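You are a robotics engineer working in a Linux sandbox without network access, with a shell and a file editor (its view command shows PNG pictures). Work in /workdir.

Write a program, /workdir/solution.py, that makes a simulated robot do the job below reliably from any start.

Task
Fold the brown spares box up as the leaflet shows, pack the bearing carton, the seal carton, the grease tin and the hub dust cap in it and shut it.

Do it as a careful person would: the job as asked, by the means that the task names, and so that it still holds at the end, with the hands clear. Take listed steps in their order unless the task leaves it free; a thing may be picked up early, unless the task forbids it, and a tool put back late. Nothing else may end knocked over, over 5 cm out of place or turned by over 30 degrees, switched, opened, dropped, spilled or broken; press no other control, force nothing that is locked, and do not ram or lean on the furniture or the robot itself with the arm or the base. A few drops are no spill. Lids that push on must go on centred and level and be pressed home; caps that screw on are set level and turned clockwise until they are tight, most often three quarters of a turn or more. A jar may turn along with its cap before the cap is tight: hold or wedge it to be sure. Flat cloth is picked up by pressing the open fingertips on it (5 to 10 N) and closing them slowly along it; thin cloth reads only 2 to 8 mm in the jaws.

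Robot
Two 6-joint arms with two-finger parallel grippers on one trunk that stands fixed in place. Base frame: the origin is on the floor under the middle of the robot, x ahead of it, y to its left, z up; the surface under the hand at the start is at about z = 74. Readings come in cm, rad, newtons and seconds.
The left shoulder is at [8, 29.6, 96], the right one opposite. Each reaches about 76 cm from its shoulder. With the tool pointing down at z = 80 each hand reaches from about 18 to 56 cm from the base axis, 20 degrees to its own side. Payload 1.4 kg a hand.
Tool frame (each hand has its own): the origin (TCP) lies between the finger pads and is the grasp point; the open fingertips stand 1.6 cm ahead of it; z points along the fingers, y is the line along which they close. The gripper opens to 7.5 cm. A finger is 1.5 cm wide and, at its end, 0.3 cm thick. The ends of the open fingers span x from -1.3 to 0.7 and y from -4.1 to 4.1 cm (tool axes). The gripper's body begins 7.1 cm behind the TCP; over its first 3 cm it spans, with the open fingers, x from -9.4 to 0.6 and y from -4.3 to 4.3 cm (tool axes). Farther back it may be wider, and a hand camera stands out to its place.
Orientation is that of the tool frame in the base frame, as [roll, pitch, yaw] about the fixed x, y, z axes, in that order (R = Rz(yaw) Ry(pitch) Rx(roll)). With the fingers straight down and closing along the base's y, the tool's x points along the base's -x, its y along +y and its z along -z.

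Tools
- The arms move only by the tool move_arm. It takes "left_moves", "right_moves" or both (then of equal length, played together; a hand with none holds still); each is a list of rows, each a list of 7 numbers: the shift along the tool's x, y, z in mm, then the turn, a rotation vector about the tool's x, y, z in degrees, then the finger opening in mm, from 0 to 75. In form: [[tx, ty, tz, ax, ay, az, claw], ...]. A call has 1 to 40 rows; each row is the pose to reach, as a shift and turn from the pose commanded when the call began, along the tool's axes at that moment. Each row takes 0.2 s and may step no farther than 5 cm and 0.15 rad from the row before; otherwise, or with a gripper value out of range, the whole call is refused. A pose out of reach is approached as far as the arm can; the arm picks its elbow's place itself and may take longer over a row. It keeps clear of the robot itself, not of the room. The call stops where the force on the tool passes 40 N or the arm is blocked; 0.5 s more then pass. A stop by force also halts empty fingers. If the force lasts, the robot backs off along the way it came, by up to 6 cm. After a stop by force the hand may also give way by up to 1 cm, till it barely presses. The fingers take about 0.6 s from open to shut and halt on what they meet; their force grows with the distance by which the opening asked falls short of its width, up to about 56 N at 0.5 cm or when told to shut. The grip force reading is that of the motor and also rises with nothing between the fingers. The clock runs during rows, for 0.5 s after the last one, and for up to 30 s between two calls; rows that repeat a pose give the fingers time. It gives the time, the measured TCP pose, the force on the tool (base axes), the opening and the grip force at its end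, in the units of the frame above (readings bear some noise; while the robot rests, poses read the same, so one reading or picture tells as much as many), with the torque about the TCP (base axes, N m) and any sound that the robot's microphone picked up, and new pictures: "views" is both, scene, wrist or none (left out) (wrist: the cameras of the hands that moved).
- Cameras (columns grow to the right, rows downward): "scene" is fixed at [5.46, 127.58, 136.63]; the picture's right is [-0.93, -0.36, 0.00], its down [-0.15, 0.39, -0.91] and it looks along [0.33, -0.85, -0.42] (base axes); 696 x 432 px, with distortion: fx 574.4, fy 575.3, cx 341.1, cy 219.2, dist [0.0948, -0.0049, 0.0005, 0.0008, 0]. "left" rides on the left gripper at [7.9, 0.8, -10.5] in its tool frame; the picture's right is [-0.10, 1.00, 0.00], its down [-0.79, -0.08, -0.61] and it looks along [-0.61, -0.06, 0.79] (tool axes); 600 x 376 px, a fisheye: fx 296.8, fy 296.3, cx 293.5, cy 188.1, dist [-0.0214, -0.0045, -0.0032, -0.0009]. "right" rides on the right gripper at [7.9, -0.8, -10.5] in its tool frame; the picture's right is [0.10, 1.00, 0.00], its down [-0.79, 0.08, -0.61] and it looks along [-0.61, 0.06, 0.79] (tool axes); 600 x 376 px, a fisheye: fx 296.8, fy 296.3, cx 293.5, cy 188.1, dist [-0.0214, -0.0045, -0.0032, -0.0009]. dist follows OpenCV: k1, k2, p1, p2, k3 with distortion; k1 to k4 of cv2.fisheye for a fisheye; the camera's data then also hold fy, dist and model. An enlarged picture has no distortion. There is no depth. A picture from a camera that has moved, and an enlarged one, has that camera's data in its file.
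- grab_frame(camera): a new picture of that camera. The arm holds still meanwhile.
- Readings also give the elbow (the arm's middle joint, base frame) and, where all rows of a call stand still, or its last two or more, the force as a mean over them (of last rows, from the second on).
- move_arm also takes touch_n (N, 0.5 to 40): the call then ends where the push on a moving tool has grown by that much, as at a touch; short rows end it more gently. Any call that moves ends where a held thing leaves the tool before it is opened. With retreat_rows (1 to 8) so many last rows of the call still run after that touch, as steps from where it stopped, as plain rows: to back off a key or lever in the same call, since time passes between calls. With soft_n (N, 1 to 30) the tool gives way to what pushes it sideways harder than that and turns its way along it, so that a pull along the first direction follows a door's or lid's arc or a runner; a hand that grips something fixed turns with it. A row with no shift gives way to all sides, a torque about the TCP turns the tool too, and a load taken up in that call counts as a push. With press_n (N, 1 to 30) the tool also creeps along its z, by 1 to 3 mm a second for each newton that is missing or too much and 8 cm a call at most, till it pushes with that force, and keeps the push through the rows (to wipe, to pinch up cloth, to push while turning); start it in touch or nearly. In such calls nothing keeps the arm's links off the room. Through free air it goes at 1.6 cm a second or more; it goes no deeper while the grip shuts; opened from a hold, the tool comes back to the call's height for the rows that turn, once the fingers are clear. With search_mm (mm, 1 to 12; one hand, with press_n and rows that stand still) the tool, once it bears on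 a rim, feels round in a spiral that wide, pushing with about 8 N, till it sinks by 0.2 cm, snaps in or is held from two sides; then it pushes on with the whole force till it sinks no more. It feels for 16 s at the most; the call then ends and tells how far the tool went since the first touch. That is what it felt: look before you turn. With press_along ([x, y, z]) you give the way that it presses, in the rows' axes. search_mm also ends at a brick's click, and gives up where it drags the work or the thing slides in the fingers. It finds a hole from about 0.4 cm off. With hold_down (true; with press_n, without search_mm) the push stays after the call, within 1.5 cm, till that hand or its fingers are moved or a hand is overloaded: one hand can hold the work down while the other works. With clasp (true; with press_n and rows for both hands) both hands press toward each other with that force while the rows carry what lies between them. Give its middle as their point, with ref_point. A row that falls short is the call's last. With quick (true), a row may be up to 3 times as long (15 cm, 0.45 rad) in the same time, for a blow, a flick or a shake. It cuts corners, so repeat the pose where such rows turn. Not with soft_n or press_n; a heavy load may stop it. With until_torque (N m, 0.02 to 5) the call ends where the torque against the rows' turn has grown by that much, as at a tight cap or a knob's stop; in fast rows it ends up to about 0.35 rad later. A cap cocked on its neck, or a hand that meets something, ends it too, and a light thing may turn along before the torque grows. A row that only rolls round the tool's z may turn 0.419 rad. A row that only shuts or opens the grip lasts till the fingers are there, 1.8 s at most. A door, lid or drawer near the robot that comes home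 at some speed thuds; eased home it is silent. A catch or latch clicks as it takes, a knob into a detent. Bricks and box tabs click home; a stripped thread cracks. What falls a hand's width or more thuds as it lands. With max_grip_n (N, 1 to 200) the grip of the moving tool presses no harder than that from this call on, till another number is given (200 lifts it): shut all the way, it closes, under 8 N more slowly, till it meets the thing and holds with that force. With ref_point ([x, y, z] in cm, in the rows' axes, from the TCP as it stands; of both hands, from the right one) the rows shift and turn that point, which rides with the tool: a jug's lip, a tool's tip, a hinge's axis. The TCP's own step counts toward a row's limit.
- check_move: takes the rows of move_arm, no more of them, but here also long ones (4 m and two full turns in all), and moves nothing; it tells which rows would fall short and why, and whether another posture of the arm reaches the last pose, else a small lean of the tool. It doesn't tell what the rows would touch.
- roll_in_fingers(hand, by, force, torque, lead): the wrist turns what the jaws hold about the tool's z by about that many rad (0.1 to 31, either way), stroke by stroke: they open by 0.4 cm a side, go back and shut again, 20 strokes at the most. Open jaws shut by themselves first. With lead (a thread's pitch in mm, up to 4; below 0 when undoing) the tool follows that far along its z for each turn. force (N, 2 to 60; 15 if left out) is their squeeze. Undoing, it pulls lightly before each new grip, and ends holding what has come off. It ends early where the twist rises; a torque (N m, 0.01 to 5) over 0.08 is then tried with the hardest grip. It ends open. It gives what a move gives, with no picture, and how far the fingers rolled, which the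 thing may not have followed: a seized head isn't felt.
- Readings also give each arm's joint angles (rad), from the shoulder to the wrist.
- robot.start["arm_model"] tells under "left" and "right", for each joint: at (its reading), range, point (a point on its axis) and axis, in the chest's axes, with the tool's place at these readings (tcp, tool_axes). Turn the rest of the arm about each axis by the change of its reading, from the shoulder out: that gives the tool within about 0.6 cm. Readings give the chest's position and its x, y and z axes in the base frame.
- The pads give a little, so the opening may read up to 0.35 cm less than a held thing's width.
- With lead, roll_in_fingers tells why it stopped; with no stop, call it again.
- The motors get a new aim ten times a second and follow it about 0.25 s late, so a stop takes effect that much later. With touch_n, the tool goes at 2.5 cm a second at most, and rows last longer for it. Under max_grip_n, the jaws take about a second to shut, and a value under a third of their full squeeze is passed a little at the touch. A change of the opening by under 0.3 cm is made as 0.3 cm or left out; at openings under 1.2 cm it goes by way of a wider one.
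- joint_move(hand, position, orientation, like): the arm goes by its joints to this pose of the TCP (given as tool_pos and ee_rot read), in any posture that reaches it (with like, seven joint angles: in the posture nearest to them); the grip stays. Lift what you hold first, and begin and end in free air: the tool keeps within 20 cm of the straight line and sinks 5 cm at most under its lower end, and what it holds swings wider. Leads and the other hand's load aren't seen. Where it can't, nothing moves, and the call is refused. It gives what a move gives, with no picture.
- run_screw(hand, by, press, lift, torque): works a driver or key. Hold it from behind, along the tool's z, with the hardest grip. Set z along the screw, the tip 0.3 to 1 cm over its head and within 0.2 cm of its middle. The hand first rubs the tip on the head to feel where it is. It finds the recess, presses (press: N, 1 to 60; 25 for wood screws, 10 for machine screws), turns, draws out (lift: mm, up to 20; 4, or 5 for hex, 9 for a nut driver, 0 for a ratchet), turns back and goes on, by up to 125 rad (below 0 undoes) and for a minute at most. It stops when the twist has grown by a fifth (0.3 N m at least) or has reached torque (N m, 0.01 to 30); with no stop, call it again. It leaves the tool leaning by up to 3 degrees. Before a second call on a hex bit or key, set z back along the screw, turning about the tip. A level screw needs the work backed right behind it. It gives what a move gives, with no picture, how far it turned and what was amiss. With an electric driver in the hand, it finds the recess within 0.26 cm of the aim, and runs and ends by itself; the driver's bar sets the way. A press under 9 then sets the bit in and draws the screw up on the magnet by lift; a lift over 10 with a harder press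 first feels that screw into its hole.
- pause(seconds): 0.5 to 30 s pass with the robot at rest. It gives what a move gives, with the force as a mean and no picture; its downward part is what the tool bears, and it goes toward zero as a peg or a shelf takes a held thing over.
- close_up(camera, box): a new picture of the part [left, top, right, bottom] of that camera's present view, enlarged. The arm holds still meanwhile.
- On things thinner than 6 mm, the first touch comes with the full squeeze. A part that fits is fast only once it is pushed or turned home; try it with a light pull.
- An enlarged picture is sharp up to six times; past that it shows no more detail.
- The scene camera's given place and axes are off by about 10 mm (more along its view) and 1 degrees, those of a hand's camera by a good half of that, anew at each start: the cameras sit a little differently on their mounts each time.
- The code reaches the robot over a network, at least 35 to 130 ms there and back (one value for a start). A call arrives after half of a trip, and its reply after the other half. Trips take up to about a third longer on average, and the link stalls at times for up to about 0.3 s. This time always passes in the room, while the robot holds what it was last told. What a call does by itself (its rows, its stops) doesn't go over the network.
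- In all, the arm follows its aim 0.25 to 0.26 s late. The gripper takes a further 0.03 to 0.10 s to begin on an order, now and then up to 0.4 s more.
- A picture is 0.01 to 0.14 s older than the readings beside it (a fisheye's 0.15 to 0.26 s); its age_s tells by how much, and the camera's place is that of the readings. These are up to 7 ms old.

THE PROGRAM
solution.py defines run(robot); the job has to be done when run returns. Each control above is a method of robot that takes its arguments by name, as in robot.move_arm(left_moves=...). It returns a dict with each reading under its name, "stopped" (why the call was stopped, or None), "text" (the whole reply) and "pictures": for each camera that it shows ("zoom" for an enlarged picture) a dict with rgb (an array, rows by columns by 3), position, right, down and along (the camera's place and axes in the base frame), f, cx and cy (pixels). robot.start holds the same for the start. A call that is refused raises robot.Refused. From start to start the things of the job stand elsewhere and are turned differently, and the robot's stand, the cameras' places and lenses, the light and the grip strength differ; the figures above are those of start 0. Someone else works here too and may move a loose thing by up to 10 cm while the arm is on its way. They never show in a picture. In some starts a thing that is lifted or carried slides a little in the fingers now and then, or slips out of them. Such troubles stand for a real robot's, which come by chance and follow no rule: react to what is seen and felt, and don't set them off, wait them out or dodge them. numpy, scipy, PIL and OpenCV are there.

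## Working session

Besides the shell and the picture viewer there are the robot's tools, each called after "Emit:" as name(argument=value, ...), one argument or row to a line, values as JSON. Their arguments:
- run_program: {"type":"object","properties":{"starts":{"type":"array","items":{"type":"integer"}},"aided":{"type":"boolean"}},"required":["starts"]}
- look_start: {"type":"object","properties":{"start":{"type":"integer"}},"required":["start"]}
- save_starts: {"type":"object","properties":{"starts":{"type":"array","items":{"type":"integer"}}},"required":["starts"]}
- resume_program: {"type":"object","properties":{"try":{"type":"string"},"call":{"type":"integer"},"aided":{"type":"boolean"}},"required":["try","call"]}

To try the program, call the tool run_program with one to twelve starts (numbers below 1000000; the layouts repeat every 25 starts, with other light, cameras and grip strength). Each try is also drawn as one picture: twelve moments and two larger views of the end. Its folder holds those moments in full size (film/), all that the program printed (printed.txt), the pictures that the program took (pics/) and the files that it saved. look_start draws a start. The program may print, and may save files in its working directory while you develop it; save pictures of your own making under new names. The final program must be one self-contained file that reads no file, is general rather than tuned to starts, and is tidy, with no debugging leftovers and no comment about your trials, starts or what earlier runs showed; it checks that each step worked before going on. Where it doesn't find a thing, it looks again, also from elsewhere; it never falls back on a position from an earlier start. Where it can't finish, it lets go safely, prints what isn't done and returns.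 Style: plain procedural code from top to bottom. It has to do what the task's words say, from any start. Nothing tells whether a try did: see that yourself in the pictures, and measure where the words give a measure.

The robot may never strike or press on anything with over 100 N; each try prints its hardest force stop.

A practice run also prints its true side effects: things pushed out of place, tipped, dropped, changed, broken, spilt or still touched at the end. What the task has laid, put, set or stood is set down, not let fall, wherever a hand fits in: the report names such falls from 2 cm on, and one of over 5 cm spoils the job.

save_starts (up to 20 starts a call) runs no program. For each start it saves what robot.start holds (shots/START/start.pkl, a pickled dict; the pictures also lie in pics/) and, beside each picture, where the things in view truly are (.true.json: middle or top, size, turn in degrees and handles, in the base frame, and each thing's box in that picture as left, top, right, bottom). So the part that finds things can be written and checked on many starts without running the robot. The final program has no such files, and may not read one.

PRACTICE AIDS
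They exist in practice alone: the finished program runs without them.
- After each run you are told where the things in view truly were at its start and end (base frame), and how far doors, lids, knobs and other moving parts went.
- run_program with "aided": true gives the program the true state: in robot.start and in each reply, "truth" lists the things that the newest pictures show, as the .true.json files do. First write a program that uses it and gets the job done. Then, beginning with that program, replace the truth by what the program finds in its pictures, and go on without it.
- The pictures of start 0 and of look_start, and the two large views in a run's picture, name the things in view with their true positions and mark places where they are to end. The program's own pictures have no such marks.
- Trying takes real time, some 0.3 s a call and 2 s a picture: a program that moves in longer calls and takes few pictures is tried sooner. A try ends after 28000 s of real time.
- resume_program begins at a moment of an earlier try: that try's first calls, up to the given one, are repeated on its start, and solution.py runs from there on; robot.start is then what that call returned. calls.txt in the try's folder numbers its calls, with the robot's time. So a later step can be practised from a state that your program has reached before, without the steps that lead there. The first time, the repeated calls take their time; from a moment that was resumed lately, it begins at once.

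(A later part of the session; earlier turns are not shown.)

```bash
cd /workdir; ls; ls dev src
```

```text
__pycache__
dev
pics
runs
shots
solution.py
src
start0
dev:
__pycache__
base.py
build.sh
calib0.py
calib1.py
cam.py
coll.py
dbg.py
dry
e1.py
e2.py
e3.py
e4.py
kin.py
o
sol.py
t1.py
t2.py
t3.py
t4.py
t5.py
vk.py
z
zc

src:
a_arm.py
b_see.py
c_act.py
```

```bash
cd /workdir; cat src/a_arm.py
```

```text
"""Fold the brown spares box as its leaflet shows, pack the four parts and shut it.

Lengths are in cm. The box frame has its origin on the table under the middle of the floor panel,
x toward the right side wall and y toward the lid.
"""
import cv2
import numpy as np
from scipy.ndimage import gaussian_filter, map_coordinates
from scipy.optimize import least_squares
from scipy.spatial.transform import Rotation

TABLE = 74.0
HANDS = ("left", "right")
SIDE = {"left": 1, "right": -1}
OTHER = {"left": "right", "right": "left"}
STATE = {}
ARM = {}


class Failed(Exception):
    """A step could not be done."""


# ---------------------------------------------------------------- geometry

def turn(vector):
    return cv2.Rodrigues(np.asarray(vector, float))[0]


def turn_vector(matrix):
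    return Rotation.from_matrix(matrix).as_rotvec()


def about(axis, degrees):
    return turn(unit(axis) * np.radians(degrees))


def unit(vector):
    return np.asarray(vector, float) / np.linalg.norm(vector)


def pose(position, rotation=np.eye(3)):
    matrix = np.eye(4)
    matrix[:3, :3], matrix[:3, 3] = rotation, position
    return matrix


def nudge(six):
    return pose(six[:3], turn(six[3:]))


def inverse(matrix):
    return pose(-matrix[:3, :3].T @ matrix[:3, 3], matrix[:3, :3].T)


def carry(matrix, points):
    return np.asarray(points, float) @ matrix[:3, :3].T + matrix[:3, 3]


def blend(a, b, share):
    return pose(a[:3, 3] + share * (b[:3, 3] - a[:3, 3]),
                a[:3, :3] @ turn(share * turn_vector(a[:3, :3].T @ b[:3, :3])))


def gap(a, b):
    """Distance and angle (rad) between two poses."""
    return np.linalg.norm(a[:3, 3] - b[:3, 3]), np.linalg.norm(turn_vector(a[:3, :3].T @ b[:3, :3]))


def on_table(x, y, yaw):
    return pose([x, y, TABLE], about(Z, yaw))


def wrap(degrees):
    return (degrees + 180) % 360 - 180


X, Y, Z = np.eye(3)
DOWN = np.diag([-1.0, 1.0, -1.0])

# ---------------------------------------------------------------- arm model

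JOINT_RANGE = np.array([[-2.58, 3.01], [-1.53, 2.05], [0.45, 3.05], [-1.535, 1.535], [0.04, 3.1], [-2.059, 2.059]])
STIFFNESS = np.array([80.0, 80.0, 80.0, 10.0, 10.0, 10.0])
# Expected size of each error of an arm: foot (6), joint zeros (6), hand on the wrist (6), play (6), sag (6).
ERROR_SIZE = np.r_[[0.5] * 3, [0.012] * 3, [0.012] * 6, [1.2] * 3, [0.06] * 3, [0.002] * 6,
                   0.0, 0.002, 0.002, 0.012, 0.012, 0.0] + 1e-6


def chain(hand, q):
    """Tool pose and joint axes (point, direction) of the ideal arm."""
    s = SIDE[hand]
    joints = [((6, 30 * s, 92), -s * Z, 0), ((8, 30 * s, 96), Y, 0), ((8, 30 * s, 122.4), Y, np.pi / 2),
              ((32.5, 30 * s, 128.4), Y, np.pi / 2), ((32.5, 30 * s, 121), s * X, np.pi / 2),
              ((32.5, 30 * s, 117.5), s * Z, 0)]
    link, axes = np.eye(4), []
    for (point, axis, zero), angle in zip(joints, q):
        axes.append((carry(link, point), link[:3, :3] @ axis))
        rotation = turn(axis * (angle - zero))
        link = link @ pose(point - rotation @ point, rotation)
    return link @ pose([28.1, 30 * s, 104.37], DOWN), axes


def joint_angles(hand, tool):
    """Joint angles of the ideal arm for a tool pose; the elbow is stretched where it is too far."""
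    s = SIDE[hand]
    wrist = carry(tool, [-4.4, 0, -16.63]) - [6, 30 * s, 96]
    swing = np.arctan2(wrist[1], wrist[0])
    back = turn(-swing * Z)
    wrist, x, z = back @ wrist, back @ tool[:3, 0], back @ tool[:3, 2]
    link = unit([z[0], 0, z[2]])
    reach = wrist - 7.4 * link - 2 * X
    upper, fore = 26.4, np.hypot(24.5, 6)
    bend = np.arccos(np.clip((reach[0] ** 2 + reach[2] ** 2 - upper ** 2 - fore ** 2) / (2 * upper * fore), -1, 1))
    q2 = np.arctan2(reach[0], reach[2]) - np.arctan2(fore * np.sin(bend), upper + fore * np.cos(bend))
    q3 = bend + np.arctan2(6, 24.5)
    q4 = np.arctan2(link[0], link[2]) % (2 * np.pi) - q2 - q3
    x0 = np.array([link[2], 0, -link[0]])
    return np.array([-s * swing, q2, q3, q4, np.pi / 2 + s * np.arcsin(z[1]),
                     -s * np.arctan2(x @ np.cross(z, x0), x @ x0)])


def slack(q):
    """How far the joints are from their ends (rad)."""
    return min(np.min(q - JOINT_RANGE[:, 0]), np.min(JOINT_RANGE[:, 1] - q))


def gravity_load(tool, axes):
    wrist = carry(tool, [-4.4, 0, -16.63])
    masses = [((axes[1][0] + axes[2][0]) / 2, 1.4, 2), ((axes[2][0] + axes[3][0]) / 2, 1.0, 3),
              ((axes[3][0] + wrist) / 2, 0.45, 4), (wrist + 5 * tool[:3, 2], 1.0, 6)]
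    return np.array([sum(0.0981 * mass * ((at[0] - point[0]) * axis[1] - (at[1] - point[1]) * axis[0])
                         for at, mass, link in masses if link > j) for j, (point, axis) in enumerate(axes)])


def leverage(hand, q, point):
    """Joint torques (N m) for each newton along the base axes at a point of the tool."""
    tool, axes = chain(hand, q)
    return np.array([np.cross(axis, carry(tool, point) - at) for at, axis in axes]) / 100


def true_tool(hand, q, lean, errors=None):
    """Where the tool really is at joint readings q, the joints having last moved the way of lean."""
    e = ARM[hand]["errors"] if errors is None else errors
    foot, wrist = pose([6, 30 * SIDE[hand], 92]), pose([-4.4, 0, -12])
    bent = q + e[6:12] + (e[18:24] - 0.002) * lean + e[24:30] * gravity_load(*chain(hand, q))
    return foot @ nudge(e[:6]) @ inverse(foot) @ chain(hand, bent)[0] @ wrist @ nudge(e[12:18]) @ inverse(wrist)


def solve(hand, target):
    """Joint readings at which the real tool is at the target."""
    ideal = target @ ARM[hand]["warp"]
    for _ in range(3):
        q = joint_angles(hand, ideal)
        ARM[hand]["warp"] = inverse(true_tool(hand, q, 0)) @ chain(hand, q)[0]
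        ideal = target @ ARM[hand]["warp"]
    return joint_angles(hand, ideal)


def read_tool(hand):
    reading = STATE["reading"]
    return pose(reading[hand + "_tool_pos"], Rotation.from_euler("xyz", reading[hand + "_ee_rot"]).as_matrix())


def read_joints(hand):
    return joint_angles(hand, read_tool(hand))


def read_lean(hand):
    return np.tanh((joint_angles(hand, ARM[hand]["command"]) - read_joints(hand)) / 0.006)


def tool_now(hand):
    return true_tool(hand, read_joints(hand), read_lean(hand))


def opening(hand):
    return STATE["reading"][hand + "_opening"]


# ---------------------------------------------------------------- motion

def call(name, **arguments):
    reply = getattr(STATE["robot"], name)(**arguments)
    if "time_s" in reply:
        STATE["reading"] = reply
    return reply


def start_arms(robot):
    STATE.update(robot=robot, reading=robot.start)
    for hand in HANDS:
        ARM[hand] = dict(errors=np.zeros(30), warp=np.eye(4), command=read_tool(hand), aim=read_tool(hand),
                         q=read_joints(hand), lean=np.zeros(6), trim=np.zeros(6), grip=10 * min(opening(hand), 7.5),
                         push=np.zeros(3), touch=1.6 * Z, friction=np.array([0.005, 0.016, 0.012, 0.011, 0.009, 0.009]), lost=False)


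def play(tracks, **options):
    """Run joint tracks {hand: [(q, grip, push), ...]}, one row per entry, leading each joint by its friction and load."""
    length = max(len(track) for track in tracks.values())
    rows = {}
    for hand, track in tracks.items():
        arm, rows[hand] = ARM[hand], []
        for q, grip, push in track + track[-1:] * (length - len(track)):
            arm["lean"] = np.clip(arm["lean"] + (q - arm["q"]) / 0.002, -1, 1)
            arm["q"], arm["grip"], arm["push"] = q, grip, push
            led = q + arm["trim"] + (arm["friction"] + 0.002 - arm["errors"][18:24]) * arm["lean"]
            led = led + leverage(hand, q, arm["touch"]) @ push / STIFFNESS
            rows[hand].append((chain(hand, np.clip(led, *JOINT_RANGE.T))[0], grip))
    steps, at = {hand: [] for hand in rows}, {hand: ARM[hand]["command"] for hand in rows}
    for i in range(length):
        parts = int(max(max(np.divide(gap(at[hand], rows[hand][i][0]), (4.8, 0.145))) for hand in rows)) + 1
        for hand in rows:
            goal, grip = rows[hand][i]
            steps[hand] += [(blend(at[hand], goal, (k + 1) / parts), grip) for k in range(parts)]
            at[hand] = goal
    for first in range(0, len(steps[hand]), 40):
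        moves = {}
        for hand in steps:
            shifts = [(inverse(ARM[hand]["command"]) @ goal, grip) for goal, grip in steps[hand][first:first + 40]]
            moves[hand + "_moves"] = [[*map(float, 10 * shift[:3, 3]), *map(float, np.degrees(turn_vector(shift[:3, :3]))),
                                       float(grip)] for shift, grip in shifts]
        reply = call("move_arm", views="none", **moves, **options)
        for hand in steps:
            ARM[hand]["command"] = steps[hand][first:first + 40][-1][0]
        if reply["stopped"] or "out of reach" in reply["text"]:
            print("a move was cut short:", reply["stopped"] or [line for line in reply["text"].split("\n") if "out of reach" in line])
            for hand in steps:
                ARM[hand].update(command=read_tool(hand), aim=tool_now(hand), q=read_joints(hand), lost=True)
            return False
    return True


def go(paths, speed=8.0, rest=0, **options):
    """Follow straight lines through {hand: [pose or (pose, grip, push), ...]} at speed cm/s, the hands in step."""
    tracks = {hand: [] for hand in paths}
    now = {hand: (ARM[hand]["aim"], ARM[hand]["grip"], ARM[hand]["push"]) for hand in paths}
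    for i in range(max(map(len, paths.values()))):
        goals = {}
        for hand, path in paths.items():
            goal = path[min(i, len(path) - 1)]
            goal = goal if isinstance(goal, tuple) else (goal,)
            goals[hand] = goal + now[hand][len(goal):]
        lengths = [max(*np.multiply(gap(now[hand][0], goal), (1, 14)), abs(grip - now[hand][1]) / 20,
                       np.linalg.norm(push - now[hand][2]) / 8) for hand, (goal, grip, push) in goals.items()]
        count = max(1, int(np.ceil(max(lengths) / (0.2 * speed) - 1e-6)))
        for hand, (goal, grip, push) in goals.items():
            for share in np.arange(1, count + 1) / count:
                q = solve(hand, blend(now[hand][0], goal, share))
                if slack(q) < -0.03:
                    print(f"the {hand} hand is at the end of its reach", np.round(q, 2))
                tracks[hand].append((q, now[hand][1] + share * (grip - now[hand][1]), now[hand][2] + share * (push - now[hand][2])))
            ARM[hand]["aim"] = goal
        now = goals
    return play({hand: track + track[-1:] * rest for hand, track in tracks.items()}, **options)


def swing(goals, grips=None, rest=1):
    """Move freely to {hand: pose}, by the joints."""
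    ends = {hand: solve(hand, goal) for hand, goal in goals.items()}
    count = 2 + int(max(max(np.abs(ends[hand] - ARM[hand]["q"]).max() / 0.12, gap(ARM[hand]["aim"], goal)[0] / 3.5)
                        for hand, goal in goals.items()))
    shares = [*np.arange(1, count) / count, 1 - 0.4 / count, 1 - 0.1 / count] + [1] * (1 + rest)
    tracks = {}
    for hand, goal in goals.items():
        begin, grip = ARM[hand]["q"], (grips or {}).get(hand, ARM[hand]["grip"])
        tracks[hand] = [(begin + share * (ends[hand] - begin), grip, np.zeros(3)) for share in shares]
        ARM[hand]["aim"] = goal
    return play(tracks)
```

```bash
cd /workdir; cat src/b_see.py src/c_act.py
```

```text
# ---------------------------------------------------------------- cameras

def camera_pose(picture):
    u, _, v = np.linalg.svd(np.array([picture["right"], picture["down"], picture["along"]], float).T)
    return pose(picture["position"], u @ v)


def project(picture, camera, points):
    local = (np.asarray(points, float) - camera[:3, 3]) @ camera[:3, :3]
    k = picture.get("dist")
    if picture.get("model") == "fisheye":
        radius = np.hypot(local[..., 0], local[..., 1]) + 1e-9
        angle = np.arctan2(radius, local[..., 2])
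        a = np.minimum(angle, 1.1) ** 2
        x, y = (local[..., i] * angle * (1 + a * (k[0] + a * (k[1] + a * (k[2] + a * k[3])))) / radius for i in (0, 1))
    else:
        x, y = (local[..., i] / np.maximum(local[..., 2], 1e-3) for i in (0, 1))
        if k is not None and len(k):
            a = np.minimum(x * x + y * y, 2)
            gain = 1 + a * (k[0] + a * (k[1] + a * k[4]))
            x, y = x * gain + 2 * k[2] * x * y + k[3] * (a + 2 * x * x), y * gain + k[2] * (a + 2 * y * y) + 2 * k[3] * x * y
    return np.stack([picture["f"] * x + picture["cx"], picture.get("fy", picture["f"]) * y + picture["cy"]], -1)


def camera_now(name):
    return STATE["scene"] if name == "scene" else tool_now(name) @ ARM[name]["mount"]


def snap(name):
    """A new picture, with the camera's best known pose."""
    picture = call("grab_frame", camera=name)["pictures"][name]
    return dict(picture, name=name, camera=camera_now(name))


def enlarge(name, points):
    """An enlarged picture of the part of a camera's view that holds the points."""
    whole = STATE["robot"].start["pictures"][name]
    height, width = whole["rgb"].shape[:2]
    pixels = project(whole, camera_now(name), points)
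    low = np.clip(pixels.min(0), 0, [width - 40, height - 40])
    high = np.clip(pixels.max(0), low + 40, [width, height])
    picture = call("close_up", camera=name, box=[*map(int, low), *map(int, high)])["pictures"]["zoom"]
    return dict(picture, name=name, camera=camera_now(name))


def top_view(picture, xs, ys, z):
    """The picture as laid on the level plane at height z, indexed by x and y; black where it doesn't reach."""
    grid = np.stack([*np.meshgrid(xs, ys, indexing="ij"), np.full((len(xs), len(ys)), z)], -1)
    pixels = project(picture, picture["camera"], grid).astype(np.float32)
    return cv2.remap(picture["rgb"], pixels[..., 0], pixels[..., 1], cv2.INTER_LINEAR)


def card_and_table(rgb):
    r, g, b = np.moveaxis(rgb.astype(np.float32), -1, 0)
    card = (r > 1.18 * b) & (g > 1.06 * b) & (r > 1.04 * g) & (r < 1.6 * g) & (r > 50)
    return card, (b > 1.12 * r) & (b > 40)


# ---------------------------------------------------------------- the flat blank and the calibration of the arms

HALF_OUTLINE = np.array([
    (0, -20.24), (3.0, -20.24), (3.2, -20.54), (6.33, -20.54), (6.53, -20.24), (8.09, -20.24), (8.36, -15.13),
    (8.8, -14.6), (9, -14.8), (12.77, -14.8), (13.77, -12.83), (13.77, -8.82), (13.95, -8.82), (13.95, 8.82),
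    (13.77, 8.82), (13.77, 12.83), (12.77, 14.8), (9, 14.8), (9, 15.34), (10, 15.93), (10.9, 16.97), (12.7, 20.13),
    (12.7, 29.43), (8.25, 31.02), (8.24, 31.75), (7.77, 31.75), (6.57, 36.3), (0, 36.3)])
OUTLINE = np.vstack([HALF_OUTLINE, HALF_OUTLINE[::-1] * [-1, 1]])


def outline_samples():
    points, normals = [], []
    for a, b in zip(OUTLINE, OUTLINE[1:]):
        for distance in np.arange(0.4, np.linalg.norm(b - a) - 0.3, 0.5):
            along = unit(b - a)
            x, y = a + distance * along
            if not (8.9 < abs(x) < 10.5 and 14 < y < 17):
                points.append([x, y, 0.3])
                normals.append([along[1], -along[0], 0])
    return np.array(points), np.array(normals)


def outline_edges(picture, camera, reach):
    """Where the card meets the table, within reach pixels of the outline; camera is in the box frame."""
    warmth = gaussian_filter(picture["rgb"][..., 0].astype(np.float32) - picture["rgb"][..., 2], 0.7)
    points, normals = outline_samples()
    points[np.sum((camera[:3, 3] - points) * normals, 1) > 0, 2] = 0.17
    pixels = project(picture, camera, points)
    along = project(picture, camera, points + 0.05 * np.cross(Z, normals)) - pixels
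    across = along[:, ::-1] * [1, -1] / (np.linalg.norm(along, axis=1)[:, None] + 1e-9)
    across *= np.sign(np.sum((project(picture, camera, points + 0.05 * normals) - pixels) * across, 1))[:, None]
    offsets = np.arange(-reach - 3, reach + 3.01, 0.5)
    scan = pixels[:, None] + across[:, None] * offsets[:, None]
    value = map_coordinates(warmth, [scan[..., 1], scan[..., 0]], order=1, cval=np.nan)
    drop = np.nan_to_num(np.where((value[:, :-12] > 15) & (value[:, 12:] < -10), value[:, 4:-8] - value[:, 8:-4], 0))
    best = np.clip(drop.argmax(1), 1, drop.shape[1] - 2)
    before, peak, after = (drop[np.arange(len(best)), best + i] for i in (-1, 0, 1))
    found = (peak > 18) & (peak >= before) & (peak >= after)
    offset = offsets[best + 6] + 0.25 * (before - after) / np.minimum(before - 2 * peak + after, -1e-6)
    return points[found], (pixels + across * offset[:, None])[found], across[found]


def fit_camera(picture, guess, reaches=(40, 30, 20, 10, 5, 3, 2)):
    """The camera's pose in the box frame from the flat blank's outline, its covariance and the edges that fit."""
    six = np.zeros(6)
    for reach in reaches:
        points, pixels, across = outline_edges(picture, guess @ nudge(six), reach)

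        def misses(six):
            return np.r_[np.sum((project(picture, guess @ nudge(six), points) - pixels) * across, 1),
                         0.2 * six[:3], 4 * six[3:]]

        fit = least_squares(misses, six, loss="cauchy", f_scale=max(reach / 5, 0.5))
        six = fit.x
    return guess @ nudge(six), 0.6 * np.linalg.inv(fit.jac.T @ fit.jac), int(np.sum(np.abs(fit.fun[:-6]) < 0.8))


def search_blank(picture):
    """The camera's pose in the box frame, with no guess of where the blank lies, and the edges that fit."""
    xs, ys = np.arange(-15, 110, 0.8), np.arange(-85, 85, 0.8)
    card, table = card_and_table(top_view(picture, xs, ys, TABLE + 0.3))
    seen = card.astype(np.float32) - table
    hits = []
    for yaw in range(0, 360, 4):
        shape = np.zeros((91, 91), np.uint8)
        corners = (OUTLINE - [0, 8]) @ about(Z, yaw)[:2, :2].T / 0.8 + 45
        cv2.fillPoly(shape, [np.round(corners[:, ::-1]).astype(np.int32)], 1)
        score = cv2.matchTemplate(seen, 2 * shape.astype(np.float32) - cv2.dilate(shape, np.ones((9, 9))), cv2.TM_CCORR)
        i, j = np.unravel_index(score.argmax(), score.shape)
        hits.append((score.max(), yaw, on_table(xs[i + 45], ys[j + 45], yaw) @ pose(-8 * Y)))
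    best = max(hits, key=lambda hit: hit[0])
    turned = max((hit for hit in hits if abs(wrap(hit[1] - best[1])) > 150), key=lambda hit: hit[0])
    fits = [fit_camera(picture, inverse(hit[2]) @ picture["camera"]) for hit in (best, turned)]
    return max(fits, key=lambda fit: fit[2])


def find_fingertips(hand):
    """Correct the camera's place on the hand by where the open fingertips show against the card."""
    mount, half = ARM[hand]["mount"], opening(hand) / 2 + 0.156
    tips = np.array([[0.55, -half, 1.43], [0.55, half, 1.43]])
    picture = enlarge(hand, carry(tool_now(hand), [tip + [dx, dy, 0] for tip in tips for dx in (-3, 3) for dy in (-2, 2)]))
    red = gaussian_filter(picture["rgb"][..., 0].astype(np.float32), 1.0)
    scale, seen = picture["f"] / 14, []
    card = card_and_table(cv2.blur(picture["rgb"], (5, 5)))[0]
    _, labels = cv2.connectedComponents(cv2.morphologyEx((~card).astype(np.uint8), cv2.MORPH_OPEN, np.ones((7, 7))))
    for column, row in project(picture, mount, tips):
        left, top = max(int(column - 2.2 * scale), 0), max(int(row - 2.2 * scale), 0)
        part = labels[top:int(row + 2.2 * scale), left:int(column + 2.2 * scale)]
        rows, columns = np.nonzero(part == np.bincount(part[-1], minlength=2)[1:].argmax() + 1)
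        if len(rows) < 200 or rows.min() < 0.4 * scale:
            return False
        left, top = left + int(columns[rows.argmin()] - 0.4 * scale), top + int(rows.min() - 0.3 * scale)
        part = red[top:top + int(0.9 * scale), max(left, 0):left + int(0.9 * scale)]
        dark, bright = np.percentile(part, 5), np.median(part[:int(0.2 * scale)])
        rows, columns = np.nonzero(part < (dark + bright) / 2)
        if bright < 1.4 * dark or left < 0 or rows.min() < 2:
            return False
        end = rows < rows.min() + 0.2 * scale
        seen.append([left + columns[end].mean(), top + rows[end].mean()])
    fit = least_squares(lambda six: np.r_[(project(picture, mount @ nudge(six), tips) - seen).ravel() / 0.5,
                                          six[:3] / 0.8, six[3:] / 0.008], np.zeros(6))
    if fit.cost < 15:
        ARM[hand]["mount"] = mount @ nudge(fit.x)
        for view in STATE["views"]:
            view["age"] = 0
        adjust()
    return fit.cost < 15


def adjust():
    """Fit the errors of both arms and the blank's places to all views of the flat blank."""
    views, places = STATE["views"], STATE["places"]
    size = np.r_[ERROR_SIZE, ERROR_SIZE, np.tile([30.0, 30.0, 60.0], len(places))]
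    values = np.r_[ARM["left"]["errors"], ARM["right"]["errors"], np.ravel(places)]
    mean = np.r_[np.zeros(60), np.ravel(places)]

    def miss(view, values):
        hand, first = view["hand"], 30 * HANDS.index(view["hand"])
        camera = true_tool(hand, view["q"], view["lean"], values[first:first + 30]) @ ARM[hand]["mount"]
        off = inverse(on_table(*values[60:].reshape(-1, 3)[view["place"]]) @ view["camera"]) @ camera
        return view["weight"] @ np.r_[off[:3, 3], turn_vector(off[:3, :3])]

    for _ in range(3):
        normal, pull = np.diag(size ** -2), (mean - values) / size ** 2
        for view in views:
            first, now = 30 * HANDS.index(view["hand"]), miss(view, values)
            if "slope" not in view or view["age"] < 6:
                view["slope"] = np.zeros((6, 33))
                view["free"] = np.r_[first:first + 30, 60 + 3 * view["place"] + np.arange(3)]
                for k, index in enumerate(view["free"]):
                    view["slope"][:, k] = (miss(view, values + 1e-5 * (np.arange(len(values)) == index)) - now) / 1e-5
            view["age"] += 1
            view["miss"] = np.linalg.norm(now)
            trust = 1 / (1 + (view["miss"] / 5) ** 2) if view["age"] > 2 else 1
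            normal[np.ix_(view["free"], view["free"])] += trust * view["slope"].T @ view["slope"]
            pull[view["free"]] -= trust * view["slope"].T @ now
        values = values + np.linalg.solve(normal, pull)
    ARM["left"]["errors"], ARM["right"]["errors"] = values[:30], values[30:60]
    places[:] = values[60:].reshape(-1, 3).tolist()
    BOX["place"] = np.array(places[-1])
    for hand in HANDS:
        ARM[hand]["aim"] = true_tool(hand, ARM[hand]["q"], 0)


def sight_blank(hand):
    """Add a view of the flat blank to the calibration. A blank that has moved gets a new place."""
    picture, places = snap(hand), STATE["places"]
    known = sum(view["hand"] == hand for view in STATE["views"])
    camera, spread, edges = fit_camera(picture, inverse(box_frame()) @ picture["camera"]) if places else (None, None, 0)
    if edges < 110:
        camera, spread, edges = max((camera, spread, edges), search_blank(picture), key=lambda fit: fit[2])
    if edges < 70:
        return False
    frame = picture["camera"] @ inverse(camera)
    if not places or STATE["blank moved"] or (known >= 3 and gap(frame, box_frame())[0] > 2.0):
        places.append([frame[0, 3], frame[1, 3], np.degrees(np.arctan2(frame[1, 0], frame[0, 0]))])
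        STATE["blank moved"] = False
    spread = spread + np.diag(np.r_[[0.05] * 3, [0.0015] * 3] ** 2)
    STATE["views"].append(dict(hand=hand, q=read_joints(hand), lean=read_lean(hand), camera=camera, age=0,
                               place=len(places) - 1, weight=np.linalg.cholesky(np.linalg.inv(spread)).T))
    adjust()
    return True


BOX = {}


def box_frame():
    return on_table(*BOX["place"])


def hand_pose(hand, tip, lean_out=0.0, lean_side=0.0, roll=0.0):
    """Fingertips at a point, turned in degrees from pointing down with the camera toward the shoulder."""
    swing = np.degrees(np.arctan2(tip[1] - 30 * SIDE[hand], tip[0] - 6))
    return pose(tip, about(Z, swing) @ about(Y, -lean_out) @ about(X, lean_side) @ about(Z, roll) @ DOWN) @ pose(-1.6 * Z)


def rest_pose(hand):
    return hand_pose(hand, [30, 36 * SIDE[hand], 98])


def learn_friction(hand):
    arm = ARM[hand]
    lag = (joint_angles(hand, arm["command"]) - read_joints(hand)) * arm["lean"]
    arm["lags"].append(np.where(np.abs(arm["lean"]) == 1, lag, arm["friction"]))
    arm["friction"] = np.clip(0.92 * np.median(arm["lags"], 0), 0.002, 0.04)


def calibrate():
    """Look at the flat blank from several postures of each arm, and at the fingertips."""
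    STATE.update({"views": [], "places": [], "blank moved": False})
    STATE["scene"] = camera_pose(STATE["robot"].start["pictures"]["scene"])
    for hand in HANDS:
        ARM[hand]["mount"] = inverse(read_tool(hand)) @ camera_pose(STATE["robot"].start["pictures"][hand])
        ARM[hand]["lags"] = [ARM[hand]["friction"]]
    swing({hand: rest_pose(hand) for hand in HANDS}, dict(left=75, right=75))
    postures = [((32, 10, 99), 0, 0, 35), ((36, 2, 90), 10, 0, 0), ((42, 12, 88), 15, 20, 75),
                ((40, -4, 87), 25, -20, -60), ((30, 4, 86), 0, -25, 20), ((44, 4, 88), 35, 25, -20),
                ((40, 14, 86), 5, -15, -70), ((36, -6, 88), 20, 10, 85)]
    for hand in HANDS:
        s = SIDE[hand]
        for (x, y, z), lean_out, lean_side, roll in postures:
            swing({hand: hand_pose(hand, [x, y * s, z], lean_out, lean_side * s, roll * s)}, rest=2)
            learn_friction(hand)
            sight_blank(hand)
        if sum(view["hand"] == hand for view in STATE["views"]) < 5:
            raise Failed("the flat box was not found")
        for y in (1, 23, 4, 20):
            spot = carry(box_frame(), y * Y)
            away = spot - [6, 30 * s, TABLE]
            lean_out = np.clip(3 * (np.linalg.norm(away) - 42), 0, 45)
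            tip = spot + 5 * (np.cos(np.radians(lean_out + 30)) * Z - np.sin(np.radians(lean_out + 30)) * unit(away))
            goal = hand_pose(hand, tip + 1.5 * Z, lean_out)
            if slack(solve(hand, goal)) > 0.03:
                swing({hand: raised(goal, 4)})
                go({hand: [goal]}, rest=2)
                found = find_fingertips(hand)
                sight_blank(hand)
                go({hand: [raised(goal, 5)]})
                if found:
                    break
        else:
            raise Failed(f"the {hand} fingertips were not seen")
        swing({hand: rest_pose(hand)})


# ---------------------------------------------------------------- hand poses in the box frame

def aim_at(at, along, camera, point=(0, 0, 1.6)):
    """Pose of a tool that points along a way, its camera to one side and its point at a place (all box frame)."""
    z = unit(along)
    x = unit(camera - np.dot(camera, z) * z)
    return box_frame() @ pose(at, np.column_stack([x, np.cross(z, x), z])) @ pose(-np.asarray(point, float))


def slant(toward, degrees):
    """A way that leans from straight down toward a level way."""
    return np.sin(np.radians(degrees)) * unit(toward) - np.cos(np.radians(degrees)) * Z


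def raised(tool, height):
    return pose(height * Z) @ tool
```

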